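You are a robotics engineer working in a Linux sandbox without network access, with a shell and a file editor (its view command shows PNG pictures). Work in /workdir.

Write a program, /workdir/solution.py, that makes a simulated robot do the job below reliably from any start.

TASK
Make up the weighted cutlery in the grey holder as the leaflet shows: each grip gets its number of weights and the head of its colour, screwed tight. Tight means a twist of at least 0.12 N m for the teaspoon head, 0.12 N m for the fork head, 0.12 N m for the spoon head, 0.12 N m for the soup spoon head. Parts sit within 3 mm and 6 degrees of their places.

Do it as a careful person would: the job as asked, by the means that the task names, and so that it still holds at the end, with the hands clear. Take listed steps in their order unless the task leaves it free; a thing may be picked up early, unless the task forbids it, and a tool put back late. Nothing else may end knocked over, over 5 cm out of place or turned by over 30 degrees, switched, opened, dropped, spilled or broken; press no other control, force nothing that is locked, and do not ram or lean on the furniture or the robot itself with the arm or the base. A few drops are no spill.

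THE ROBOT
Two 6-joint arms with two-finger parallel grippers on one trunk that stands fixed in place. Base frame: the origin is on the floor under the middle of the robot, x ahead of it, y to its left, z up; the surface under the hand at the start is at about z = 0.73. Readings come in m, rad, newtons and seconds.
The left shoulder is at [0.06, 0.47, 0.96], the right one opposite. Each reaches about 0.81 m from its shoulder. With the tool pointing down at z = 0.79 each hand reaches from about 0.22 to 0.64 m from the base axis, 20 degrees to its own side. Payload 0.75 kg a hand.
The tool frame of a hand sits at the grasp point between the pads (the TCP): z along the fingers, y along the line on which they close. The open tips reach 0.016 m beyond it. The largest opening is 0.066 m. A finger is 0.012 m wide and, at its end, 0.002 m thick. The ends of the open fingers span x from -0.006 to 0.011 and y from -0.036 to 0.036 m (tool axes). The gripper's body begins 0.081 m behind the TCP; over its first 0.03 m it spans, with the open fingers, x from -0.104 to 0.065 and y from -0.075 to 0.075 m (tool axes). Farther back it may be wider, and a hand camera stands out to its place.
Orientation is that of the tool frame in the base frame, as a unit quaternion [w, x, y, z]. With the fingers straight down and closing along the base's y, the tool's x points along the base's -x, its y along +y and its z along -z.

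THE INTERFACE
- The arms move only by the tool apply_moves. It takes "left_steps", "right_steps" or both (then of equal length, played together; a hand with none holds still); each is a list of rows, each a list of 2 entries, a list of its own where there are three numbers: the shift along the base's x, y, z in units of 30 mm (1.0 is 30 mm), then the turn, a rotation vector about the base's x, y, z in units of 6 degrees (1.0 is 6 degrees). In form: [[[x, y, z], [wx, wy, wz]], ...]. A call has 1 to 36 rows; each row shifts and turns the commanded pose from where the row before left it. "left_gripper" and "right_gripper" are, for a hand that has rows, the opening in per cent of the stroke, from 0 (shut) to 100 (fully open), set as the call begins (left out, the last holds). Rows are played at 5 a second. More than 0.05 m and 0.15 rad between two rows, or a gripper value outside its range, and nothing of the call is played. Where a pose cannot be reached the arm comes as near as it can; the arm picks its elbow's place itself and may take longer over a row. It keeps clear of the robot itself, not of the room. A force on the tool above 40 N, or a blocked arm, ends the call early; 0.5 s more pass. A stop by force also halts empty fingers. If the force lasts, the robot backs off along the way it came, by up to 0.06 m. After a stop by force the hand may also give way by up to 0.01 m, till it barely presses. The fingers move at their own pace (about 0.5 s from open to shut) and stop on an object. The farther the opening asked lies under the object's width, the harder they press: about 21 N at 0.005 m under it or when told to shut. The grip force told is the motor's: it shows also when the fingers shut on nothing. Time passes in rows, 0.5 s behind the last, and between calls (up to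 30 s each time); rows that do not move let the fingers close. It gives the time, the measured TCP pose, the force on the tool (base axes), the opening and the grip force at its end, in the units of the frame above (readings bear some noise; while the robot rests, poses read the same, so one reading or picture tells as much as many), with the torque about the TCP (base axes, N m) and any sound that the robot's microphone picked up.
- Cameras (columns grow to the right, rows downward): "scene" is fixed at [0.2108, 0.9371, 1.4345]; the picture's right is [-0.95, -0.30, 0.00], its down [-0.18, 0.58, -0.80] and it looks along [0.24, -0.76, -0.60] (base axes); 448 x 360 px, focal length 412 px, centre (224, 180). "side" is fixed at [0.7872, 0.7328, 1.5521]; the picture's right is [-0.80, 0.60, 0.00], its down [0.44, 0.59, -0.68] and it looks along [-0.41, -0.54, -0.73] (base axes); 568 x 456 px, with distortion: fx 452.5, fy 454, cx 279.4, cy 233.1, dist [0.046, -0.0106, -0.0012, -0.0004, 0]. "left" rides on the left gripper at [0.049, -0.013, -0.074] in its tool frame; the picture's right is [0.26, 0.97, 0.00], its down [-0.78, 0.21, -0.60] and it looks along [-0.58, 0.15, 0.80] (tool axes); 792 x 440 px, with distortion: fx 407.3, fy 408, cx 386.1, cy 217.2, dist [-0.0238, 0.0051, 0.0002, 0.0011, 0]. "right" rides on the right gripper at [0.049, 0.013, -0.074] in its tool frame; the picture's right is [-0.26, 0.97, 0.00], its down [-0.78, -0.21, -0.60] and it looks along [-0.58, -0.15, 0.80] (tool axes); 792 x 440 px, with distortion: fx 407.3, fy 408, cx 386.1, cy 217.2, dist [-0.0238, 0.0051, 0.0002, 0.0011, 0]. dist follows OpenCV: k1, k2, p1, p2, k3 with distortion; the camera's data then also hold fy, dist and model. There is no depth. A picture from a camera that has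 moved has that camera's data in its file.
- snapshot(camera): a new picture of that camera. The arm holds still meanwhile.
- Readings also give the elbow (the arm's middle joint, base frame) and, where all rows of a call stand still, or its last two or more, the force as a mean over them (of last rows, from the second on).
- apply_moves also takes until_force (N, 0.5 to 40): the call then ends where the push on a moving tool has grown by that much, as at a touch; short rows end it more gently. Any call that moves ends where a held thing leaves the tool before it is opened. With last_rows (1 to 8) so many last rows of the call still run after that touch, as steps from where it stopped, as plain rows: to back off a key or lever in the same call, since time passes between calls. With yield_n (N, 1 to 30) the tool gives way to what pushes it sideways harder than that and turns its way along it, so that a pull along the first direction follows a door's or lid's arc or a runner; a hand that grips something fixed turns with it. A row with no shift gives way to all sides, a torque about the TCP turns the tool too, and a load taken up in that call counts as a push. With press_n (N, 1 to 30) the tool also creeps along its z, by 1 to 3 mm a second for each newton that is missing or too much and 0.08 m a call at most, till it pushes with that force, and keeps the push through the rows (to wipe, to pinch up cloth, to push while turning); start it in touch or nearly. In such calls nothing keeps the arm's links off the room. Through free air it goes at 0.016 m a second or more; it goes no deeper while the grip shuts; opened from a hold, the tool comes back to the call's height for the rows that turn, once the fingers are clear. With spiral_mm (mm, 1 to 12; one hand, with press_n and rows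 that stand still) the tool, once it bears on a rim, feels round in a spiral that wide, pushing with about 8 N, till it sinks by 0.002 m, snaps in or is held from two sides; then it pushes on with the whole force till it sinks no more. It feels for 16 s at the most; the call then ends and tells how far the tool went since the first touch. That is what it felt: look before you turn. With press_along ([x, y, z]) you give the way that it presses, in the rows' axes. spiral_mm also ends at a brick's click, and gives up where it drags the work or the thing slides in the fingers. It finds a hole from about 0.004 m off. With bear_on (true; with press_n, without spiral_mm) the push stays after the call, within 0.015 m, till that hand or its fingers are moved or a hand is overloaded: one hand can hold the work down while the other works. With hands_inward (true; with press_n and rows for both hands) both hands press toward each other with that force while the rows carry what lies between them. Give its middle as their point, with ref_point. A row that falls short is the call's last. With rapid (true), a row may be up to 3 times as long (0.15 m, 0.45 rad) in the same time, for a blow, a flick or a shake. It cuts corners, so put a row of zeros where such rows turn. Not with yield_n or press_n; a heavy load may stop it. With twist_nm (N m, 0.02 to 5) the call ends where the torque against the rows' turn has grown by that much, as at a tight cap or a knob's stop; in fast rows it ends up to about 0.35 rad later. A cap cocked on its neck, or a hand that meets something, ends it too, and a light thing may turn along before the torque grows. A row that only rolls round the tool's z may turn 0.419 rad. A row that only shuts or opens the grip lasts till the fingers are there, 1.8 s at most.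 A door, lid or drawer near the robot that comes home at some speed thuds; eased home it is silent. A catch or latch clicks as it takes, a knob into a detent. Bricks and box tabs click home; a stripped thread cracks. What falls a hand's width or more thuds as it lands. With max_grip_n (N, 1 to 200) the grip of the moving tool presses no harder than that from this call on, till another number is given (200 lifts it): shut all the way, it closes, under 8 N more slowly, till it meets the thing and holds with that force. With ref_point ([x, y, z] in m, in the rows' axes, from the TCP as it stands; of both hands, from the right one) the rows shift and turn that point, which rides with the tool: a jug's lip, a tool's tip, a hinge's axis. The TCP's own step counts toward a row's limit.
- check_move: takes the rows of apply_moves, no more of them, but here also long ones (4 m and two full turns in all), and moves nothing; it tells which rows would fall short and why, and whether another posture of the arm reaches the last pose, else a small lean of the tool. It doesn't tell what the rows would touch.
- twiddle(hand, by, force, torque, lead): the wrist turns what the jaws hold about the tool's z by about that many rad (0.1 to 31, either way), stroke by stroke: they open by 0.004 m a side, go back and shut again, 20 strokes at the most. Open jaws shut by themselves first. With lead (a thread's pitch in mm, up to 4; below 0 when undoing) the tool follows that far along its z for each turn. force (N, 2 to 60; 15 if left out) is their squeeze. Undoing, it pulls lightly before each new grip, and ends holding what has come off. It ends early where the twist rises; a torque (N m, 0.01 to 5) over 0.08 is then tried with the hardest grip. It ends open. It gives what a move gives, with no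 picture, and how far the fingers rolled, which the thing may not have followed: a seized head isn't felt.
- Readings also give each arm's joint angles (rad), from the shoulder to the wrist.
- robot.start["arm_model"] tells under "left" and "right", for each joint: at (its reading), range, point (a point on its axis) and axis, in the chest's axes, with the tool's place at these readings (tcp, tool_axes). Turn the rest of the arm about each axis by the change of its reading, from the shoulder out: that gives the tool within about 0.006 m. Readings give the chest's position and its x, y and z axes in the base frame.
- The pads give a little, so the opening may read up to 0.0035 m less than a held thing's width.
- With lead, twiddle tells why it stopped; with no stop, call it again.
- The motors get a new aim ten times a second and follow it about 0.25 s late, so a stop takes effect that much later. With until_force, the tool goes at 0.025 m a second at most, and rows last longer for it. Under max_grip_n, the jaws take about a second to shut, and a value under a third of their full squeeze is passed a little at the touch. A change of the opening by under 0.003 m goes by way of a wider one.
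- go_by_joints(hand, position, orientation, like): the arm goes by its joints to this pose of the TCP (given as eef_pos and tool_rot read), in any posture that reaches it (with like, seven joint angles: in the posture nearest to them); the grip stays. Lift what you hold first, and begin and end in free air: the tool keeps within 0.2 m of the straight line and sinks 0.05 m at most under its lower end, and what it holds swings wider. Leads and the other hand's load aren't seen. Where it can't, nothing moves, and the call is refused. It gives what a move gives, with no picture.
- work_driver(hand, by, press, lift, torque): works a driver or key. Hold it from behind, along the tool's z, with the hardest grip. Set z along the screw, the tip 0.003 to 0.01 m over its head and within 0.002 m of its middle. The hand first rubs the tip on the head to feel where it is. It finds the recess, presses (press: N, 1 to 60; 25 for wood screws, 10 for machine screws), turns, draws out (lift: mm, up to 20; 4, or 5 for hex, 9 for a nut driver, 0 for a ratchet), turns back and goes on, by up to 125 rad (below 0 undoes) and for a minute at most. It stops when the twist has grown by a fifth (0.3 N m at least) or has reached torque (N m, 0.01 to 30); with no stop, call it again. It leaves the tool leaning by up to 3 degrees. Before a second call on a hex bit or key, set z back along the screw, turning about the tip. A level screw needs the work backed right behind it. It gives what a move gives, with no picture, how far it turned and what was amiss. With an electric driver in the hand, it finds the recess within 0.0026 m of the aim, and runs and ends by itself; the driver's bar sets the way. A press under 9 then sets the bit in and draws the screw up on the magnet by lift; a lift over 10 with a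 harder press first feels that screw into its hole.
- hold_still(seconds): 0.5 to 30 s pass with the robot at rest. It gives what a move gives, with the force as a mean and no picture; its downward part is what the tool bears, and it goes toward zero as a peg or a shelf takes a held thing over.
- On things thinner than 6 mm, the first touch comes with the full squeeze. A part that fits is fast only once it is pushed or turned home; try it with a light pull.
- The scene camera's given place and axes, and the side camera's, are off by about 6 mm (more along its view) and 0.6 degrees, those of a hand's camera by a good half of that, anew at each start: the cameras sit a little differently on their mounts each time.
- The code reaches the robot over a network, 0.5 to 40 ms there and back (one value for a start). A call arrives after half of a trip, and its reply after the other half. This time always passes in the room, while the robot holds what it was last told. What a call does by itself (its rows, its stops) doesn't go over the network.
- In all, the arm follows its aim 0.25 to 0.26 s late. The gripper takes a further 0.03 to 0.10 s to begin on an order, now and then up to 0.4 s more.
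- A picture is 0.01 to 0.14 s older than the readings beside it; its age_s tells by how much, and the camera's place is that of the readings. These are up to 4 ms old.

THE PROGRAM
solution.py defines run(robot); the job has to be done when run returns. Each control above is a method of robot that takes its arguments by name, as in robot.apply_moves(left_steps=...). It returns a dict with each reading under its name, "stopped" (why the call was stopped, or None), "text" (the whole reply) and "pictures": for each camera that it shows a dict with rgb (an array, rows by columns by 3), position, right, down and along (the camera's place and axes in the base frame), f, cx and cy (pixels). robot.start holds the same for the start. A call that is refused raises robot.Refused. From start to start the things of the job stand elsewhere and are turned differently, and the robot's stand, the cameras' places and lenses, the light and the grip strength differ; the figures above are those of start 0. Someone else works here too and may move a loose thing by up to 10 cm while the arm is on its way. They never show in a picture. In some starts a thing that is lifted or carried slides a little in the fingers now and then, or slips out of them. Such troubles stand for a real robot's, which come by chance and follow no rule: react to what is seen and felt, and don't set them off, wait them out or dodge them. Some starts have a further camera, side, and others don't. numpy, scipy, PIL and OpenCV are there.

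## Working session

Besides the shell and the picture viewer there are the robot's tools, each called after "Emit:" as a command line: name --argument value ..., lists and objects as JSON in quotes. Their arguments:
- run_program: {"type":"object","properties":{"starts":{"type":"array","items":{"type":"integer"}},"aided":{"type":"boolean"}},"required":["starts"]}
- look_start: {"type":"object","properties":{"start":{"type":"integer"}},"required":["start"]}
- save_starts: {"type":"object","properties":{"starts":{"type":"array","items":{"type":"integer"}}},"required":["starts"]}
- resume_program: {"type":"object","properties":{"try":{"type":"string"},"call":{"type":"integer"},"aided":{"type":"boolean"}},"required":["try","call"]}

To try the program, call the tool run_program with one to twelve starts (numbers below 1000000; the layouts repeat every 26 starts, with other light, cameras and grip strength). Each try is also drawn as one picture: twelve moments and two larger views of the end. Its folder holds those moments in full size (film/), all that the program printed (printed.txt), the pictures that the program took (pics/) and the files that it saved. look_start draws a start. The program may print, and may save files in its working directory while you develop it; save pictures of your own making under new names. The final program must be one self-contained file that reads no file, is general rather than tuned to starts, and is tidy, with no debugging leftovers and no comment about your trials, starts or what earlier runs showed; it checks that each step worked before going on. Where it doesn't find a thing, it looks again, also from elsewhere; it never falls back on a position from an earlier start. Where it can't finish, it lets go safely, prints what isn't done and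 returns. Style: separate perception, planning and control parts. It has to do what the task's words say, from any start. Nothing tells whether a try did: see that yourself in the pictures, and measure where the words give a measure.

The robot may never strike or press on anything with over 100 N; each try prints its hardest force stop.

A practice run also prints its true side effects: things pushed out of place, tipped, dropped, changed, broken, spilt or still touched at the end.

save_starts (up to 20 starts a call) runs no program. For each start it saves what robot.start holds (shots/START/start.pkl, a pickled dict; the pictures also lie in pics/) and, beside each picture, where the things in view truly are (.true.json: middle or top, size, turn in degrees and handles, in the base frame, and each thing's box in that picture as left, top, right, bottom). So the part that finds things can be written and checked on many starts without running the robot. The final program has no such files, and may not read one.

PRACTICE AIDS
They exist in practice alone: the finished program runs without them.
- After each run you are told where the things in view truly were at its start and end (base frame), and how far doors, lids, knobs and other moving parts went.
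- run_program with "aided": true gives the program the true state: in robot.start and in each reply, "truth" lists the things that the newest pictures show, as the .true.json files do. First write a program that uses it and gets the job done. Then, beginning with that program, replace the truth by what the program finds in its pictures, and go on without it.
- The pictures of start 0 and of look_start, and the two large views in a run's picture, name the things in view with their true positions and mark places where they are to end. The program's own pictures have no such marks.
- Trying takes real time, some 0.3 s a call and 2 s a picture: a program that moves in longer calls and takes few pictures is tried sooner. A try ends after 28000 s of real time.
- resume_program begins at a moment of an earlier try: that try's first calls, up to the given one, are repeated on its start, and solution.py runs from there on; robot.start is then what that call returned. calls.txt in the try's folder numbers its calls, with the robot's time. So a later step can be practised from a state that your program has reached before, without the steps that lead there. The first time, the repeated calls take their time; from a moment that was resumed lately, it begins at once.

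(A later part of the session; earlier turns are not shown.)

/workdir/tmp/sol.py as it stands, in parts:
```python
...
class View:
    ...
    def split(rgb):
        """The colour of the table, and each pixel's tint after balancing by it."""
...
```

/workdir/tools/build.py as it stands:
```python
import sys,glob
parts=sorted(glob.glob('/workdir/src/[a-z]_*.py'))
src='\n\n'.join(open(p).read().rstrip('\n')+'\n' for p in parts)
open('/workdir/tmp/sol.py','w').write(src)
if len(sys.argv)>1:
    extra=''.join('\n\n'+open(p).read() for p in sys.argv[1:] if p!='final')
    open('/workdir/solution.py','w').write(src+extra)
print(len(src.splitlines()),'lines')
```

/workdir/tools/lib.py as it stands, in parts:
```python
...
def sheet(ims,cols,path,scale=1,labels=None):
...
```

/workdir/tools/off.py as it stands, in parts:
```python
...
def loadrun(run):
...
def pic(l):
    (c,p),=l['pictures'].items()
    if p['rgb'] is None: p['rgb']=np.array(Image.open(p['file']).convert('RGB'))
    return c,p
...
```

Emit:
run_program --starts '[2,3,4,5,11,12,16,20,23]' --aided true

```text
start 2: the program ran to its end; ended at 331 s after 152 calls; force stops 0; side effects: cut grip yellow is still touched; picture: runs/019_start2/film.png
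truly, at the start (base frame, m): cutlery grip middle [0.406, 0.216, 0.784], turned -126.0 degrees; grip weight middle [0.42, -0.095, 0.74], turned 137.0 degrees; cutlery grip middle [0.494, 0.286, 0.784], turned 40.0 degrees; grip weight middle [0.601, 0.011, 0.74], turned -40.0 degrees; grip weight middle [0.58, -0.072, 0.74], turned 71.0 degrees; cutlery grip middle [0.504, 0.35, 0.784], turned 10.0 degrees; grip weight middle [0.639, 0.309, 0.74], turned -49.0 degrees; grip weight middle [0.743, -0.413, 0.74], turned -120.0 degrees; grip weight middle [0.375, 0.124, 0.74], turned -160.0 degrees; cutlery grip middle [0.601, 0.065, 0.784], turned 109.0 degrees; grip weight middle [0.339, -0.124, 0.74], turned 68.0 degrees; grip weight middle [0.563, 0.12, 0.74], turned 11.0 degrees; grip weight middle [0.368, -0.24, 0.74], turned -124.0 degrees; grip weight middle [0.437, 0.046, 0.74], turned -29.0 degrees; teaspoon head middle [0.517, -0.211, 0.781], turned -88.0 degrees; fork head middle [0.591, -0.143, 0.799], turned -93.0 degrees
truly, at the end (base frame, m): cutlery grip middle [0.412, 0.214, 0.934], turned -126.0 degrees; grip weight middle [0.42, -0.095, 0.74], turned 137.0 degrees; cutlery grip middle [0.494, 0.286, 0.784], turned 40.0 degrees; grip weight middle [0.284, 0.056, 0.74], turned -150.0 degrees; grip weight middle [0.344, -0.004, 0.74], turned 161.0 degrees; cutlery grip middle [0.504, 0.35, 0.784], turned 10.0 degrees; grip weight middle [0.639, 0.309, 0.74], turned -49.0 degrees; grip weight middle [0.743, -0.413, 0.74], turned -120.0 degrees; grip weight middle [0.375, 0.124, 0.74], turned -160.0 degrees; cutlery grip middle [0.425, 0.078, 0.744], turned -5.0 degrees; grip weight middle [0.339, -0.124, 0.74], turned 68.0 degrees; grip weight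 middle [0.265, -0.046, 0.74], turned -109.0 degrees; grip weight middle [0.368, -0.24, 0.74], turned -124.0 degrees; grip weight middle [0.462, 0.032, 0.74], turned -69.0 degrees; teaspoon head middle [0.517, -0.211, 0.781], turned -88.0 degrees; fork head middle [0.591, -0.143, 0.799], turned -93.0 degrees
Traceback (most recent call last):
  File "solution.py", line 1694, in play
    return self.send(np.r_[poses, poses[[-1] * rest]], **options)
           ~~~~~~~~~^^^^^^^^^^^^^^^^^^^^^^^^^^^^^^^^^^^^^^^^^^^^^
  File "solution.py", line 1679, in send
    self.reading = self.robot.apply_moves(**{self.name + "_steps": rows[first:first + 36]}, **options)
                   ~~~~~~~~~~~~~~~~~~~~~~^^^^^^^^^^^^^^^^^^^^^^^^^^^^^^^^^^^^^^^^^^^^^^^^^^^^^^^^^^^^^
  File "solution.py", line 2262, in call
    if LOG[-1]['time'] - LOG[0]['time'] > TIME_CAP: raise RuntimeError('dev time cap')
                                                    ^^^^^^^^^^^^^^^^^^^^^^^^^^^^^^^^^^
RuntimeError: dev time cap
real 569 cpu 78 mem 236 setbacks 1

start 3: the program ran to its end; ended at 331 s after 158 calls; force stops 0; side effects: cut grip blue is still touched; picture: runs/019_start3/film.png
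truly, at the start (base frame, m): cutlery grip middle [0.476, 0.356, 0.784], turned 144.0 degrees; grip weight middle [0.631, 0.047, 0.74], turned 121.0 degrees; cutlery grip middle [0.57, 0.423, 0.784], turned -64.0 degrees; grip weight middle [0.601, 0.1, 0.74], turned 133.0 degrees; grip weight middle [0.314, -0.223, 0.74], turned -137.0 degrees; cutlery grip middle [0.609, -0.02, 0.784], turned -164.0 degrees; grip weight middle [0.39, 0.056, 0.74], turned -2.0 degrees; grip weight middle [0.271, -0.208, 0.74], turned -46.0 degrees; grip weight middle [0.579, 0.31, 0.74], turned -85.0 degrees; cutlery grip middle [0.556, 0.239, 0.784], turned -24.0 degrees; grip weight middle [0.347, 0.107, 0.74], turned -17.0 degrees; grip weight middle [0.618, 0.23, 0.74], turned 168.0 degrees; grip weight middle [0.422, -0.1, 0.74], turned -77.0 degrees; grip weight middle [0.231, 0.269, 0.74], turned 118.0 degrees; teaspoon head middle [0.358, -0.133, 0.781], turned 46.0 degrees; fork head middle [0.594, -0.136, 0.799], turned -103.0 degrees
truly, at the end (base frame, m): cutlery grip middle [0.47, 0.174, 0.792], turned 180.0 degrees; grip weight middle [0.631, 0.047, 0.74], turned 121.0 degrees; cutlery grip middle [0.471, 0.108, 0.792], turned -90.0 degrees; grip weight middle [0.601, 0.1, 0.74], turned 133.0 degrees; grip weight middle [0.314, -0.223, 0.74], turned -137.0 degrees; cutlery grip middle [0.56, -0.062, 0.93], turned -165.0 degrees; grip weight middle [0.39, 0.056, 0.74], turned -2.0 degrees; grip weight middle [0.271, -0.208, 0.74], turned -46.0 degrees; grip weight middle [0.579, 0.31, 0.74], turned -85.0 degrees; cutlery grip middle [0.556, 0.239, 0.784], turned -24.0 degrees; grip weight middle [0.347, 0.107, 0.74], turned -17.0 degrees; grip weight middle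 [0.618, 0.23, 0.74], turned 168.0 degrees; grip weight middle [0.422, -0.1, 0.74], turned -77.0 degrees; grip weight middle [0.231, 0.269, 0.74], turned 118.0 degrees; teaspoon head middle [0.358, -0.133, 0.781], turned 46.0 degrees; fork head middle [0.594, -0.136, 0.799], turned -103.0 degrees
Traceback (most recent call last):
  File "solution.py", line 1694, in play
    return self.send(np.r_[poses, poses[[-1] * rest]], **options)
           ~~~~~~~~~^^^^^^^^^^^^^^^^^^^^^^^^^^^^^^^^^^^^^^^^^^^^^
  File "solution.py", line 1679, in send
    self.reading = self.robot.apply_moves(**{self.name + "_steps": rows[first:first + 36]}, **options)
                   ~~~~~~~~~~~~~~~~~~~~~~^^^^^^^^^^^^^^^^^^^^^^^^^^^^^^^^^^^^^^^^^^^^^^^^^^^^^^^^^^^^^
  File "solution.py", line 2262, in call
    if LOG[-1]['time'] - LOG[0]['time'] > TIME_CAP: raise RuntimeError('dev time cap')
                                                    ^^^^^^^^^^^^^^^^^^^^^^^^^^^^^^^^^^
RuntimeError: dev time cap
real 558 cpu 66 mem 215 setbacks 2

start 4: the program ran to its end; ended at 297 s after 139 calls; force stops 0; side effects: none; picture: runs/019_start4/film.png
truly, at the start (base frame, m): cutlery grip middle [0.355, 0.244, 0.784], turned 152.0 degrees; grip weight middle [0.407, 0.096, 0.74], turned 18.0 degrees; cutlery grip middle [0.385, 0.394, 0.784], turned 178.0 degrees; grip weight middle [0.671, 0.128, 0.74], turned 93.0 degrees; grip weight middle [0.4, -0.031, 0.74], turned -72.0 degrees; cutlery grip middle [0.701, 0.519, 0.784], turned -25.0 degrees; grip weight middle [0.445, 0.312, 0.74], turned 111.0 degrees; grip weight middle [0.43, -0.161, 0.74], turned 79.0 degrees; grip weight middle [0.632, 0.485, 0.74], turned -8.0 degrees; cutlery grip middle [0.426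, 0.187, 0.784], turned -85.0 degrees; grip weight middle [0.536, -0.342, 0.74], turned -50.0 degrees; grip weight middle [0.519, 0.538, 0.74], turned -78.0 degrees; grip weight middle [0.586, -0.349, 0.74], turned -161.0 degrees; grip weight middle [0.579, 0.241, 0.74], turned -34.0 degrees; teaspoon head middle [0.606, 0.074, 0.781], turned -146.0 degrees; fork head middle [0.59, -0.094, 0.799], turned -91.0 degrees
truly, at the end (base frame, m): cutlery grip middle [0.355, 0.244, 0.784], turned 152.0 degrees; grip weight middle [0.407, 0.096, 0.74], turned 18.0 degrees; cutlery grip middle [0.385, 0.394, 0.784], turned 178.0 degrees; grip weight middle [0.671, 0.128, 0.74], turned 93.0 degrees; grip weight middle [0.4, -0.031, 0.74], turned -72.0 degrees; cutlery grip middle [0.701, 0.519, 0.784], turned -25.0 degrees; grip weight middle [0.445, 0.312, 0.74], turned 111.0 degrees; grip weight middle [0.43, -0.161, 0.74], turned 79.0 degrees; grip weight middle [0.632, 0.485, 0.74], turned -8.0 degrees; cutlery grip middle [0.426, 0.187, 0.784], turned -85.0 degrees; grip weight middle [0.536, -0.342, 0.74], turned -50.0 degrees; grip weight middle [0.519, 0.538, 0.74], turned -78.0 degrees; grip weight middle [0.586, -0.349, 0.74], turned -161.0 degrees; grip weight middle [0.579, 0.241, 0.74], turned -34.0 degrees; teaspoon head middle [0.329, 0.02, 0.781], turned 114.0 degrees; fork head middle [0.59, -0.094, 0.799], turned -91.0 degrees
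Stopped: the red head is not where it was
Not done: the yellow grip is not seated; the green grip is not seated; the blue grip is not seated; the red grip is not seated; the yellow grip has 0 of 1 weights; the green grip has 0 of 2 weights; the blue grip has 0 of 3 weights; the red grip has 0 of 4 weights; the yellow head is not screwed tight; the green head is not screwed tight; the blue head is not screwed tight; the red head is not screwed tight
real 534 cpu 78 mem 219 setbacks 8

start 5: the program ran to its end; ended at 330 s after 157 calls; force stops 0; side effects: none; picture: runs/019_start5/film.png
truly, at the start (base frame, m): cutlery grip middle [0.45, 0.23, 0.784], turned 82.0 degrees; grip weight middle [0.444, -0.237, 0.74], turned -51.0 degrees; cutlery grip middle [0.443, 0.312, 0.784], turned -126.0 degrees; grip weight middle [0.27, 0.078, 0.74], turned -176.0 degrees; grip weight middle [0.669, -0.131, 0.74], turned -46.0 degrees; cutlery grip middle [0.603, 0.079, 0.784], turned -126.0 degrees; grip weight middle [0.73, 0.347, 0.74], turned -86.0 degrees; grip weight middle [0.586, -0.023, 0.74], turned -66.0 degrees; grip weight middle [0.354, 0.065, 0.74], turned -166.0 degrees; cutlery grip middle [0.35, 0.305, 0.784], turned -117.0 degrees; grip weight middle [0.433, -0.051, 0.74], turned -22.0 degrees; grip weight middle [0.574, 0.326, 0.74], turned 32.0 degrees; grip weight middle [0.586, 0.028, 0.74], turned 12.0 degrees; grip weight middle [0.581, 0.199, 0.74], turned 75.0 degrees; teaspoon head middle [0.666, 0.048, 0.781], turned -11.0 degrees; fork head middle [0.524, -0.221, 0.799], turned -86.0 degrees
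truly, at the end (base frame, m): cutlery grip middle [0.45, 0.23, 0.784], turned 82.0 degrees; grip weight middle [0.444, -0.237, 0.74], turned -51.0 degrees; cutlery grip middle [0.443, 0.312, 0.784], turned -126.0 degrees; grip weight middle [0.27, 0.078, 0.74], turned -176.0 degrees; grip weight middle [0.669, -0.131, 0.74], turned -46.0 degrees; cutlery grip middle [0.351, -0.12, 0.784], turned 180.0 degrees; grip weight middle [0.73, 0.347, 0.74], turned -86.0 degrees; grip weight middle [0.269, -0.062, 0.74], turned 44.0 degrees; grip weight middle [0.354, 0.065, 0.74], turned -166.0 degrees; cutlery grip middle [0.35, 0.305, 0.784], turned -117.0 degrees; grip weight middle [0.433, -0.051, 0.74], turned -22.0 degrees; grip weight middle [0.574, 0.326, 0.74], turned 32.0 degrees; grip weight middle [0.351, -0.02, 0.74], turned -87.0 degrees; grip weight middle [0.581, 0.199, 0.74], turned 75.0 degrees; teaspoon head middle [0.666, 0.048, 0.781], turned -11.0 degrees; fork head middle [0.524, -0.221, 0.799], turned -86.0 degrees
Traceback (most recent call last):
  File "solution.py", line 1884, in pick_up
    view = hand.look()
  File "solution.py", line 1771, in look
    picture = self.robot.snapshot(camera=self.name)
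  File "solution.py", line 2262, in call
    if LOG[-1]['time'] - LOG[0]['time'] > TIME_CAP: raise RuntimeError('dev time cap')
                                                    ^^^^^^^^^^^^^^^^^^^^^^^^^^^^^^^^^^
RuntimeError: dev time cap
real 557 cpu 81 mem 216 setbacks 6

start 11: the program ran to its end; ended at 331 s after 161 calls; force stops 0; side effects: none; picture: runs/019_start11/film.png
truly, at the start (base frame, m): cutlery grip middle [0.581, -0.022, 0.784], turned -34.0 degrees; grip weight middle [0.338, -0.052, 0.74], turned 52.0 degrees; cutlery grip middle [0.482, 0.19, 0.784], turned -166.0 degrees; grip weight middle [0.553, 0.13, 0.74], turned -90.0 degrees; grip weight middle [0.378, -0.323, 0.74], turned -176.0 degrees; cutlery grip middle [0.579, 0.483, 0.784], turned 32.0 degrees; grip weight middle [0.529, 0.082, 0.74], turned -92.0 degrees; grip weight middle [0.331, -0.491, 0.74], turned 61.0 degrees; grip weight middle [0.447, 0.439, 0.74], turned -29.0 degrees; cutlery grip middle [0.622, 0.309, 0.784], turned 146.0 degrees; grip weight middle [0.351, 0.056, 0.74], turned 18.0 degrees; grip weight middle [0.38, -0.101, 0.74], turned 72.0 degrees; grip weight middle [0.525, -0.065, 0.74], turned 12.0 degrees; grip weight middle [0.347, 0.005, 0.74], turned 25.0 degrees; teaspoon head middle [0.565, -0.413, 0.781], turned -116.0 degrees; fork head middle [0.562, -0.121, 0.799], turned -107.0 degrees
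truly, at the end (base frame, m): cutlery grip middle [0.47, 0.074, 0.792], turned 1.0 degrees; grip weight middle [0.338, -0.052, 0.74], turned 52.0 degrees; cutlery grip middle [0.47, 0.008, 0.792], turned -180.0 degrees; grip weight middle [0.553, 0.13, 0.74], turned -90.0 degrees; grip weight middle [0.378, -0.323, 0.74], turned -176.0 degrees; cutlery grip middle [0.47, -0.058, 0.792], turned 1.0 degrees; grip weight middle [0.529, 0.082, 0.74], turned -92.0 degrees; grip weight middle [0.331, -0.491, 0.74], turned 61.0 degrees; grip weight middle [0.447, 0.439, 0.74], turned -29.0 degrees; cutlery grip middle [0.267, -0.101, 0.784], turned 90.0 degrees; grip weight middle [0.351, 0.056, 0.74], turned 18.0 degrees; grip weight middle [0.38, -0.101, 0.74], turned 72.0 degrees; grip weight middle [0.267, 0.044, 0.74], turned 132.0 degrees; grip weight middle [0.347, 0.005, 0.74], turned 25.0 degrees; teaspoon head middle [0.565, -0.413, 0.781], turned -116.0 degrees; fork head middle [0.562, -0.121, 0.799], turned -107.0 degrees
Traceback (most recent call last):
  File "solution.py", line 1991, in confirm
    seen = thing in world.update([hand.look()])[0] or thing in self.look_around(thing.middle, 0.05)
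                                  ~~~~~~~~~^^
  File "solution.py", line 1771, in look
    picture = self.robot.snapshot(camera=self.name)
  File "solution.py", line 2262, in call
    if LOG[-1]['time'] - LOG[0]['time'] > TIME_CAP: raise RuntimeError('dev time cap')
                                                    ^^^^^^^^^^^^^^^^^^^^^^^^^^^^^^^^^^
RuntimeError: dev time cap
real 577 cpu 63 mem 224 setbacks 0

start 12: the program ran to its end; ended at 283 s after 119 calls; force stops 0; side effects: none; picture: runs/019_start12/film.png
truly, at the start (base frame, m): cutlery grip middle [0.48, 0.31, 0.784], turned -62.0 degrees; grip weight middle [0.573, 0.147, 0.74], turned 90.0 degrees; cutlery grip middle [0.332, 0.323, 0.784], turned -168.0 degrees; grip weight middle [0.577, 0.062, 0.74], turned 2.0 degrees; grip weight middle [0.479, -0.304, 0.74], turned -70.0 degrees; cutlery grip middle [0.407, 0.344, 0.784], turned 110.0 degrees; grip weight middle [0.532, 0.228, 0.74], turned 63.0 degrees; grip weight middle [0.373, 0.013, 0.74], turned 79.0 degrees; grip weight middle [0.601, 0.247, 0.74], turned -53.0 degrees; cutlery grip middle [0.309, 0.269, 0.784], turned -89.0 degrees; grip weight middle [0.374, -0.024, 0.74], turned -91.0 degrees; grip weight middle [0.324, 0.151, 0.74], turned 26.0 degrees; grip weight middle [0.309, -0.024, 0.74], turned 79.0 degrees; grip weight middle [0.444, 0.428, 0.74], turned 100.0 degrees; teaspoon head middle [0.365, -0.313, 0.781], turned 42.0 degrees; fork head middle [0.535, -0.098, 0.799], turned -86.0 degrees
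truly, at the end (base frame, m): cutlery grip middle [0.48, 0.31, 0.784], turned -62.0 degrees; grip weight middle [0.573, 0.147, 0.74], turned 90.0 degrees; cutlery grip middle [0.332, 0.323, 0.784], turned -168.0 degrees; grip weight middle [0.613, 0.096, 0.74], turned -5.0 degrees; grip weight middle [0.479, -0.304, 0.74], turned -70.0 degrees; cutlery grip middle [0.407, 0.344, 0.784], turned 110.0 degrees; grip weight middle [0.532, 0.228, 0.74], turned 63.0 degrees; grip weight middle [0.373, 0.013, 0.74], turned 79.0 degrees; grip weight middle [0.601, 0.247, 0.74], turned -53.0 degrees; cutlery grip middle [0.309, 0.269, 0.784], turned -89.0 degrees; grip weight middle [0.374, -0.024, 0.74], turned -91.0 degrees; grip weight middle [0.324, 0.151, 0.74], turned 26.0 degrees; grip weight middle [0.309, -0.024, 0.74], turned 79.0 degrees; grip weight middle [0.444, 0.428, 0.74], turned 100.0 degrees; teaspoon head middle [0.365, -0.313, 0.781], turned 42.0 degrees; fork head middle [0.535, -0.098, 0.799], turned -86.0 degrees
Stopped: the red head is not where it was
Not done: the yellow grip is not seated; the green grip is not seated; the blue grip is not seated; the red grip is not seated; the yellow grip has 0 of 1 weights; the green grip has 0 of 2 weights; the blue grip has 0 of 3 weights; the red grip has 0 of 4 weights; the yellow head is not screwed tight; the green head is not screwed tight; the blue head is not screwed tight; the red head is not screwed tight
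real 526 cpu 87 mem 221 setbacks 8

start 16: the program ran to its end; ended at 331 s after 159 calls; force stops 0; side effects: cut grip yellow is still touched; cut grip yellow does not stay where it was left; picture: runs/019_start16/film.png
truly, at the start (base frame, m): cutlery grip middle [0.363, 0.275, 0.784], turned 113.0 degrees; grip weight middle [0.494, -0.377, 0.74], turned -4.0 degrees; cutlery grip middle [0.587, 0.351, 0.784], turned 51.0 degrees; grip weight middle [0.453, 0.383, 0.74], turned 22.0 degrees; grip weight middle [0.666, -0.361, 0.74], turned -70.0 degrees; cutlery grip middle [0.574, 0.106, 0.784], turned 42.0 degrees; grip weight middle [0.369, 0.008, 0.74], turned -56.0 degrees; grip weight middle [0.268, -0.348, 0.74], turned -155.0 degrees; grip weight middle [0.38, 0.057, 0.74], turned -37.0 degrees; cutlery grip middle [0.523, 0.388, 0.784], turned -149.0 degrees; grip weight middle [0.565, 0.045, 0.74], turned 45.0 degrees; grip weight middle [0.268, 0.34, 0.74], turned 98.0 degrees; grip weight middle [0.291, -0.126, 0.74], turned 12.0 degrees; grip weight middle [0.374, 0.335, 0.74], turned 4.0 degrees; teaspoon head middle [0.461, -0.304, 0.781], turned 169.0 degrees; fork head middle [0.563, -0.164, 0.799], turned -92.0 degrees
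truly, at the end (base frame, m): cutlery grip middle [0.469, 0.126, 0.824], turned 90.0 degrees; grip weight middle [0.494, -0.377, 0.74], turned -4.0 degrees; cutlery grip middle [0.587, 0.351, 0.784], turned 51.0 degrees; grip weight middle [0.453, 0.383, 0.74], turned 22.0 degrees; grip weight middle [0.666, -0.361, 0.74], turned -70.0 degrees; cutlery grip middle [0.574, 0.106, 0.784], turned 42.0 degrees; grip weight middle [0.369, 0.008, 0.74], turned -56.0 degrees; grip weight middle [0.268, -0.348, 0.74], turned -155.0 degrees; grip weight middle [0.38, 0.057, 0.74], turned -37.0 degrees; cutlery grip middle [0.523, 0.388, 0.784], turned -149.0 degrees; grip weight middle [0.287, -0.034, 0.74], turned -65.0 degrees; grip weight middle [0.268, 0.34, 0.74], turned 98.0 degrees; grip weight middle [0.291, -0.126, 0.74], turned 12.0 degrees; grip weight middle [0.374, 0.335, 0.74], turned 4.0 degrees; teaspoon head middle [0.461, -0.304, 0.781], turned 169.0 degrees; fork head middle [0.563, -0.164, 0.799], turned -92.0 degrees
Traceback (most recent call last):
  File "solution.py", line 1694, in play
    return self.send(np.r_[poses, poses[[-1] * rest]], **options)
           ~~~~~~~~~^^^^^^^^^^^^^^^^^^^^^^^^^^^^^^^^^^^^^^^^^^^^^
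  File "solution.py", line 1679, in send
    self.reading = self.robot.apply_moves(**{self.name + "_steps": rows[first:first + 36]}, **options)
                   ~~~~~~~~~~~~~~~~~~~~~~^^^^^^^^^^^^^^^^^^^^^^^^^^^^^^^^^^^^^^^^^^^^^^^^^^^^^^^^^^^^^
  File "solution.py", line 2262, in call
    if LOG[-1]['time'] - LOG[0]['time'] > TIME_CAP: raise RuntimeError('dev time cap')
                                                    ^^^^^^^^^^^^^^^^^^^^^^^^^^^^^^^^^^
RuntimeError: dev time cap
real 572 cpu 85 mem 218 setbacks 7

start 20: the program ran to its end; ended at 331 s after 168 calls; force stops 0; side effects: none; picture: runs/019_start20/film.png
truly, at the start (base frame, m): cutlery grip middle [0.484, 0.376, 0.784], turned -109.0 degrees; grip weight middle [0.536, -0.251, 0.74], turned 173.0 degrees; cutlery grip middle [0.593, 0.391, 0.784], turned -15.0 degrees; grip weight middle [0.63, 0.081, 0.74], turned 102.0 degrees; grip weight middle [0.402, 0.03, 0.74], turned -18.0 degrees; cutlery grip middle [0.613, 0.203, 0.784], turned 75.0 degrees; grip weight middle [0.587, 0.084, 0.74], turned -78.0 degrees; grip weight middle [0.456, -0.126, 0.74], turned -79.0 degrees; grip weight middle [0.388, 0.445, 0.74], turned 160.0 degrees; cutlery grip middle [0.493, 0.213, 0.784], turned -8.0 degrees; grip weight middle [0.436, -0.079, 0.74], turned 10.0 degrees; grip weight middle [0.727, 0.327, 0.74], turned -153.0 degrees; grip weight middle [0.323, -0.34, 0.74], turned 132.0 degrees; grip weight middle [0.58, -0.001, 0.74], turned -15.0 degrees; teaspoon head middle [0.597, -0.418, 0.781], turned 133.0 degrees; fork head middle [0.589, -0.169, 0.799], turned -79.0 degrees
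truly, at the end (base frame, m): cutlery grip middle [0.52, 0.124, 0.792], turned -90.0 degrees; grip weight middle [0.536, -0.251, 0.74], turned 173.0 degrees; cutlery grip middle [0.52, 0.059, 0.792], turned -90.0 degrees; grip weight middle [0.354, 0.101, 0.74], turned -27.0 degrees; grip weight middle [0.402, 0.03, 0.74], turned -18.0 degrees; cutlery grip middle [0.52, -0.008, 0.792], turned 1.0 degrees; grip weight middle [0.294, -0.077, 0.74], turned -128.0 degrees; grip weight middle [0.456, -0.126, 0.74], turned -79.0 degrees; grip weight middle [0.388, 0.445, 0.74], turned 160.0 degrees; cutlery grip middle [0.493, 0.213, 0.784], turned -8.0 degrees; grip weight middle [0.436, -0.079, 0.74], turned 10.0 degrees; grip weight middle [0.727, 0.327, 0.74], turned -153.0 degrees; grip weight middle [0.323, -0.34, 0.74], turned 132.0 degrees; grip weight middle [0.272, 0.082, 0.74], turned -105.0 degrees; teaspoon head middle [0.597, -0.418, 0.781], turned 133.0 degrees; fork head middle [0.589, -0.169, 0.799], turned -79.0 degrees
Traceback (most recent call last):
  File "solution.py", line 1694, in play
    return self.send(np.r_[poses, poses[[-1] * rest]], **options)
           ~~~~~~~~~^^^^^^^^^^^^^^^^^^^^^^^^^^^^^^^^^^^^^^^^^^^^^
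  File "solution.py", line 1679, in send
    self.reading = self.robot.apply_moves(**{self.name + "_steps": rows[first:first + 36]}, **options)
                   ~~~~~~~~~~~~~~~~~~~~~~^^^^^^^^^^^^^^^^^^^^^^^^^^^^^^^^^^^^^^^^^^^^^^^^^^^^^^^^^^^^^
  File "solution.py", line 2262, in call
    if LOG[-1]['time'] - LOG[0]['time'] > TIME_CAP: raise RuntimeError('dev time cap')
                                                    ^^^^^^^^^^^^^^^^^^^^^^^^^^^^^^^^^^
RuntimeError: dev time cap
real 577 cpu 62 mem 219 setbacks 0

start 23: the program ran to its end; ended at 272 s after 118 calls; force stops 0; side effects: none; picture: runs/019_start23/film.png
truly, at the start (base frame, m): cutlery grip middle [0.614, 0.119, 0.784], turned -155.0 degrees; grip weight middle [0.523, -0.213, 0.74], turned -90.0 degrees; cutlery grip middle [0.631, 0.27, 0.784], turned -5.0 degrees; grip weight middle [0.412, 0.069, 0.74], turned -69.0 degrees; cutlery grip middle [0.679, 0.516, 0.784], turned -177.0 degrees; grip weight middle [0.37, 0.323, 0.74], turned 20.0 degrees; grip weight middle [0.525, -0.132, 0.74], turned -138.0 degrees; grip weight middle [0.529, 0.484, 0.74], turned -142.0 degrees; cutlery grip middle [0.37, 0.128, 0.784], turned 99.0 degrees; grip weight middle [0.424, 0.133, 0.74], turned -156.0 degrees; grip weight middle [0.426, 0.203, 0.74], turned 54.0 degrees; grip weight middle [0.419, 0.012, 0.74], turned 56.0 degrees; grip weight middle [0.724, 0.413, 0.74], turned -159.0 degrees; teaspoon head middle [0.3, -0.155, 0.781], turned -180.0 degrees; fork head middle [0.641, -0.092, 0.799], turned -101.0 degrees; spoon head middle [0.495, -0.259, 0.741], turned 73.0 degrees
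truly, at the end (base frame, m): cutlery grip middle [0.614, 0.119, 0.784], turned -155.0 degrees; grip weight middle [0.523, -0.213, 0.74], turned -90.0 degrees; cutlery grip middle [0.631, 0.27, 0.784], turned -5.0 degrees; grip weight middle [0.412, 0.069, 0.74], turned -69.0 degrees; cutlery grip middle [0.679, 0.516, 0.784], turned -177.0 degrees; grip weight middle [0.37, 0.323, 0.74], turned 20.0 degrees; grip weight middle [0.525, -0.132, 0.74], turned -138.0 degrees; grip weight middle [0.529, 0.484, 0.74], turned -142.0 degrees; cutlery grip middle [0.37, 0.128, 0.784], turned 99.0 degrees; grip weight middle [0.424, 0.133, 0.74], turned -156.0 degrees; grip weight middle [0.426, 0.203, 0.74], turned 54.0 degrees; grip weight middle [0.419, 0.012, 0.74], turned 56.0 degrees; grip weight middle [0.724, 0.413, 0.74], turned -159.0 degrees; teaspoon head middle [0.3, -0.155, 0.781], turned -180.0 degrees; fork head middle [0.641, -0.092, 0.799], turned -101.0 degrees; spoon head middle [0.495, -0.259, 0.741], turned 73.0 degrees
Stopped: the red head is not where it was
Not done: the yellow grip is not seated; the green grip is not seated; the blue grip is not seated; the red grip is not seated; the yellow grip has 0 of 1 weights; the green grip has 0 of 2 weights; the blue grip has 0 of 3 weights; the red grip has 0 of 4 weights; the yellow head is not screwed tight; the green head is not screwed tight; the blue head is not screwed tight; the red head is not screwed tight
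real 483 cpu 83 mem 221 setbacks 8
```

```bash
cd /workdir; cat > tmp/n.sh <<'E'
#!/bin/bash
# n.sh run pattern
for d in /workdir/runs/$1; do echo "== $(basename $d)"; grep -E "${2:-PLAN|SETBACK|STOP|MISSING}" $d/notes.txt | cut -c1-${3:-130} | head -${4:-40}; done
E
chmod +x tmp/n.sh; tmp/n.sh "019_start2" . 150 50; tmp/n.sh 019_start3 . 150 28; tmp/n.sh 019_start4 "" 130 10;  tmp/n.sh 019_start16 "" 130 24
```

```text
== 019_start2
[35] CHECKPOINT survey
[35] PLAN brass weight [ 0.59 -0.07] right lean 30 [0.35 0.  ]
[40] arrive [-0.32  0.41 -0.11  0.21 -0.43  1.48]
[43] pick brass weight [-0.07  0.3  -0.19  0.35  0.02  0.52] width 0.0149
[45] held [-0.24  0.65  0.13 -0.17  0.09 -0.26]
[49] held [ 0.   -0.11  0.02  0.12  0.05 -0.14]
[50] arrive [-0.1  -0.57 -0.07  0.35 -0.73  3.9 ]
[51] in 2.098 0.2402 [ 0.14 -1.74  0.24] [-0.52 -0.09 -0.27] [-2.9, -4.3, 2.2]
[52] open []
[54] confirm brass weight True [ 0.    0.01  0.   -0.34  0.43  0.04]
[54] PLAN brass weight [0.57 0.12] left lean 10 [ 0.27 -0.04]
[60] arrive [ 0.46  0.67  0.28  0.25 -0.78  0.79]
[61] pick brass weight [ 0.08  0.13  0.17  1.01 -0.75 -1.98] width 0.0147
[63] held [-0.17  0.77  0.15  0.49 -0.02 -3.47]
[67] held [-0.02 -0.55  0.02 -0.01  0.04 -0.11]
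[68] arrive [ 0.03 -0.17  0.11 -0.77  1.04  4.92]
[71] in 1.544 -0.3367 [ 2.05 -3.23 -0.34] [-0.8  -0.55  0.2 ] [-2.2, 5.0, 5.1]
[72] open []
[74] confirm brass weight True [-0.   -0.   -0.   -0.25 -0.47 -0.01]
[74] PLAN red grip [0.61 0.07] left lean 38 [0.29 0.06]
[79] arrive [ 0.71 -0.15  0.21 -0.21 -1.15  0.05]
[80] pick red grip [ 0.58 -0.46  0.39  1.19 -1.61  0.45] width 0.0273
[82] held [ 0.09  0.05  0.45  0.42  0.07 -0.07]
[86] held [-0.04 -0.15 -0.05 -0.1  -0.01 -0.05]
[87] arrive [-0.39 -0.84  0.64  1.53 -2.07  4.54]
[88] in 1.808 -0.1395 [ 1.84 -1.31 -0.14] [-0.13 -0.38  0.67] [-4.0, 4.4, 3.5]
[89] open []
[91] confirm red grip True [ 0.01  0.02 -0.26 -0.58  0.07 -0.02]
[91] PLAN brass weight [0.61 0.01] left lean 38 [0.29 0.16]
[93] STOP stopped in row 19 (left hand): the held thing left the tool; the commanded pose is now the measured one
[93] SETBACK the arm was stopped on its way [0.52 0.03 0.87]
[100] MISSING 1 ['grey holder', 'green grip', 'yellow grip', 'blue grip', 'green head', 'yellow head', 'wood rack', 'blue head', 'red head', 'red grip
[106] MISSING 1 ['grey holder', 'green grip', 'yellow grip', 'blue grip', 'green head', 'yellow head', 'wood rack', 'blue head', 'red head', 'red grip
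[112] MISSING 1 ['grey holder', 'green grip', 'yellow grip', 'blue grip', 'green head', 'yellow head', 'wood rack', 'blue head', 'red head', 'red grip
[118] PLAN brass weight [0.61 0.01] left lean 38 [0.29 0.06]
[123] arrive [-0.35 -1.55  0.26  2.39 -0.84 18.13]
[127] pick brass weight [-0.53 -0.57  0.5  -1.    0.52 -2.18] width 0.0142
[129] held [ 0.31  2.81 -0.62  0.9   0.08 -0.82]
[133] held [-0.1   0.14 -0.18  0.26 -0.1  -0.46]
[134] arrive [-0.9   0.45 -0.28 -0.49 -2.25 17.38]
[136] in 0.757 0.6683 [ 1.59 -0.9   0.67] [-0.07 -0.17  0.53] [-2.1, 2.7, 3.8]
[137] open []
[139] confirm brass weight True [ 0.01  0.01 -0.   -1.68 -0.14 -0.  ]
[139] PLAN yellow grip [0.41 0.22] left lean 10 direct
[144] arrive [-0.22 -1.4  -0.11  1.16 -1.78 15.27]
[149] pick yellow grip [ 0.39  0.1   0.32 -0.58 -1.08  0.48] width 0.0274
[151] held [-0.5  -0.09  0.25 -0.45  0.87 -0.29]
== 019_start3
[36] CHECKPOINT survey
[36] PLAN red head [ 0.5  -0.03] left lean 30 [ 0.33 -0.02]
[39] SETBACK the red head is not where it was [ 0.5  -0.03  0.75]
[47] PLAN red head [ 0.5  -0.03] left lean 30 [ 0.33 -0.02]
[53] arrive [ 0.45  0.17  0.1   0.86 -0.21  0.87]
[54] pick red head [ 0.14  0.19  0.24  0.81 -0.76 -1.26] width 0.0063
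[56] held [  0.73 -31.88   0.02  -7.53   1.41 -14.72]
[60] held [ 0.16 -0.51 -0.05  0.07  0.15  0.4 ]
[61] arrive [-0.08 -0.19 -0.45 -3.86 -3.29  5.16]
[63] in 2.843 -1.396 [ 1.06  3.   -1.4 ] [ 1.06 -0.82 -0.69] [-3.7, 6.8, 0.5]
[64] open []
[74] confirm red head False [0. 0. 0. 0. 0. 0.]
[74] SETBACK the red head is not where it was left [ 0.33 -0.02  0.75]
[80] PLAN red head [ 0.36 -0.03] left lean 10 [0.33 0.18]
[86] arrive [ 0.34  0.63 -0.16  0.43 -0.36  0.13]
[87] pick red head [ 0.26  0.38 -0.02  0.23 -0.49 -1.16] width 0.0267
[89] held [-0.12 -3.34  0.47  0.79 -0.36 -2.8 ]
[93] held [-0.1  -1.63  0.32  0.3  -0.11 -0.78]
[94] arrive [ 0.35 -0.43  0.08  0.5  -0.63  4.1 ]
[95] in 1.287 0.8847 [ 0.91 -0.73  0.88] [ 0.26 -0.5   0.07] [0.7, 0.4, 1.1]
[96] open []
[98] confirm red head True [-3.44  2.93 -0.35  0.12  1.57  2.34]
[98] PLAN yellow grip [0.47 0.36] left lean 10 direct
[103] arrive [ 0.21  0.03  0.22  0.53 -0.97  0.99]
[104] pick yellow grip [ 0.2   0.03  0.22  0.53 -1.08  0.79] width 0.0272
[106] held [-0.3  -0.08 -0.03 -0.43  0.38  0.22]
[110] held [ 0.03  0.09 -0.45  0.48 -0.22 -0.32]
[111] arrive [ 0.2   0.26  0.09  0.32 -1.65 35.23]
== 019_start4
[35] PLAN red head [0.67 0.01] left lean 58 [0.33 0.02]
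[38] SETBACK the red head is not where it was [0.67 0.01 0.75]
[45] PLAN yellow head [0.61 0.07] left lean 38 [0.33 0.02]
[63] PLAN red head [0.67 0.01] left lean 58 [ 0.31 -0.08]
[67] SETBACK the red head is not where it was [0.67 0.01 0.75]
[74] PLAN red head [0.67 0.01] left lean 58 [ 0.31 -0.08]
[77] SETBACK the red head is not where it was [0.67 0.01 0.75]
[84] PLAN red head [0.67 0.01] left lean 58 [ 0.31 -0.08]
[87] SETBACK the red head is not where it was [0.67 0.01 0.75]
[94] PLAN red head [0.67 0.01] left lean 58 [ 0.31 -0.08]
== 019_start16
[35] PLAN brass weight [0.57 0.04] left lean 40 [ 0.29 -0.04]
[52] PLAN red head [ 0.56 -0.02] right lean 34 [0.29 0.06]
[57] SETBACK the red head is not where it was [ 0.56 -0.02  0.75]
[64] PLAN red head [ 0.56 -0.02] right lean 30 [0.29 0.06]
[67] SETBACK the red head is not where it was [ 0.56 -0.02  0.75]
[74] PLAN red head [ 0.56 -0.02] right lean 30 [0.29 0.06]
[77] SETBACK the red head is not where it was [ 0.56 -0.02  0.75]
[84] PLAN red head [ 0.56 -0.02] right lean 30 [0.29 0.06]
[87] SETBACK the red head is not where it was [ 0.56 -0.02  0.75]
[94] PLAN red head [ 0.56 -0.02] right lean 30 [0.29 0.06]
[97] SETBACK the red head is not where it was [ 0.56 -0.02  0.75]
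[104] PLAN red head [ 0.56 -0.02] right lean 30 [0.29 0.06]
[107] SETBACK the red head is not where it was [ 0.56 -0.02  0.75]
[114] PLAN red head [ 0.56 -0.02] right lean 30 [0.29 0.06]
[117] SETBACK the red head is not where it was [ 0.56 -0.02  0.75]
[124] PLAN red head [ 0.56 -0.02] right lean 30 [0.29 0.06]
[142] PLAN yellow grip [0.37 0.27] left lean 10 direct
```

```bash
cd /workdir; ./py - <<'E'
from off import *
ims=[];lab=[]
for r,cs in (('019_start3',(39,51,56,66)),('019_start4',(38,)),('019_start16',(57,)),('019_start2',(77,91,96))):
    L,X=loadrun(r)
    for c in cs:
        c=max(k for k in range(1,c+1) if L[k]['call']=='snapshot'); ims.append(pic(L[c])[1]['rgb']); lab.append(f'{r} {c}')
sheet(ims,3,'/workdir/tmp/v.png',0.7,lab)
L,X=loadrun('019_start2')
for k in range(86,96): print(k,L[k]['call'],L[k]['time'],np.array(L[k]['left_eef_pos']),L[k]['left_grip_width'],L[k]['left_force'],L[k].get('stopped'),L[k]['kw'].get('left_gripper'),L[k]['text'].split('heard')[1:])
E
```

```text
86 snapshot 201.9 [0.28 0.06 0.84] 0.0273 [-4.3, 5.4, 1.3] None None []
87 apply_moves 203.6 [0.28 0.06 0.83] 0.0273 [-0.8, 1.0, 1.4] None None []
88 apply_moves 205.1 [0.28 0.06 0.82] 0.0273 [-4.0, 4.4, 3.5] None None []
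89 apply_moves 206.5 [0.28 0.06 0.82] 0.0463 [-3.7, 4.3, 1.1] None 69.69696969696969 []
90 apply_moves 208.2 [0.3  0.06 0.84] 0.0463 [-5.3, 5.1, 0.6] None None []
91 snapshot 208.2 [0.3  0.06 0.84] 0.0463 [-5.3, 5.1, 0.6] None None []
92 apply_moves 212.2 [0.3  0.06 0.89] 0.0278 [2.4, -2.3, -3.4] None 40.90909090909091 []
93 apply_moves 216.5 [0.52 0.03 0.87] 0.0268 [0.8, -1.5, -0.2] stopped in row 19 (left hand): the held thing left the tool; the commanded pose is now the measured one 40.90909090909091 []
94 apply_moves 217.5 [0.52 0.03 0.91] 0.0268 [1.1, -0.8, -3.2] None None []
95 apply_moves 220.9 [ 0.32 -0.04  1.03] 0.0658 [1.1, -5.2, 0.9] None 100.0 []
```

```bash
cd /workdir; ./py - <<'E'
from off import *
L,X=loadrun('019_start2'); print(L[93]['text'][:700]); print([k for k in L[93]])
L,X=loadrun('015_start13')
for k in range(529,537): print(k,L[k]['time'],np.array(L[k]['left_eef_pos'])*1000,L[k]['left_grip_width'],L[k]['left_force'],L[k].get('stopped'),len(L[k]['kw'].get('left_steps',[])))
E
grep -l go_by_joints runs/*/solution.py | head -3
```

```text
time: 216.5
left_eef_pos: [0.5185, 0.032, 0.8674]
left_tool_rot: [0.191, 0.592, 0.78, -0.066]
left_force: [0.8, -1.5, -0.2]
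left_torque: [-0.03, -0.1, 0.01]
left_grip_width: 0.0268
left_grip_force: 0.0
left_joint angles: [0.731, 0.845, 0.0, 0.941, 0.119, 0.963, -0.616]
left_elbow: [0.2525, 0.2948, 1.1155]
right_eef_pos: [0.2899, -0.5076, 1.0448]
right_tool_rot: [-0.021, -0.015, 0.999, -0.047]
right_force: [0.3, 0.2, 0.8]
right_torque: [0.0, -0.02, 0.0]
right_grip_width: 0.0336
right_grip_force: 0.0
right_joint angles: [-0.08, -0.396, 0.0, 2.021, -0.096, 1.55, -0.106]
right_elbow: [0.0013, -0.4655, 1.2608]
left joints allow a turn about the tool's z of: [2.443, -3.665]
chest position: [0.0, 0
['time', 'stopped', 'text', 'left_eef_pos', 'left_tool_rot', 'left_force', 'left_torque', 'left_grip_width', 'left_grip_force', 'left_joint angles', 'left_elbow', 'right_eef_pos', 'right_tool_rot', 'right_force', 'right_torque', 'right_grip_width', 'right_grip_force', 'right_joint angles', 'right_elbow', 'chest position', 'chest axes', 'truth', 'arm_model', 'pictures', 'call', 'kw', 'left_mean force', 'right_mean force', "right joints allow a turn about the tool's z of", "left joints allow a turn about the tool's z of", 'taken', 'stopped in row 19 (left hand)']
529 958.8 [465.8  48.2 869. ] 0.0263 [3.1, -4.7, -2.2] None 14
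530 960.0 [465.9  48.2 869.3] 0.0415 [2.4, -3.9, -1.9] None 3
531 963.1 [465.5  39.2 863.5] 0.0415 [-4.9, 9.4, 0.6] None 13
532 964.5 [467.1  41.1 866.7] 0.0415 [-5.1, 9.5, 0.5] None 4
533 966.1 [467.2  41.2 865.7] 0.0415 [-0.4, 0.4, 0.9] None 5
534 967.6 [467.2  41.2 865.6] 0.0263 [1.5, -4.1, 3.7] None 4
535 970.5 [464.7  45.7 868.1] 0.0263 [-3.7, 5.0, -0.8] stopped in row 6 (left hand): the torque grew by the amount asked; the commanded pose is now the measured one 14
536 972.5 [464.7  45.7 868. ] 0.0413 [-1.4, 2.7, 0.2] None 3
```

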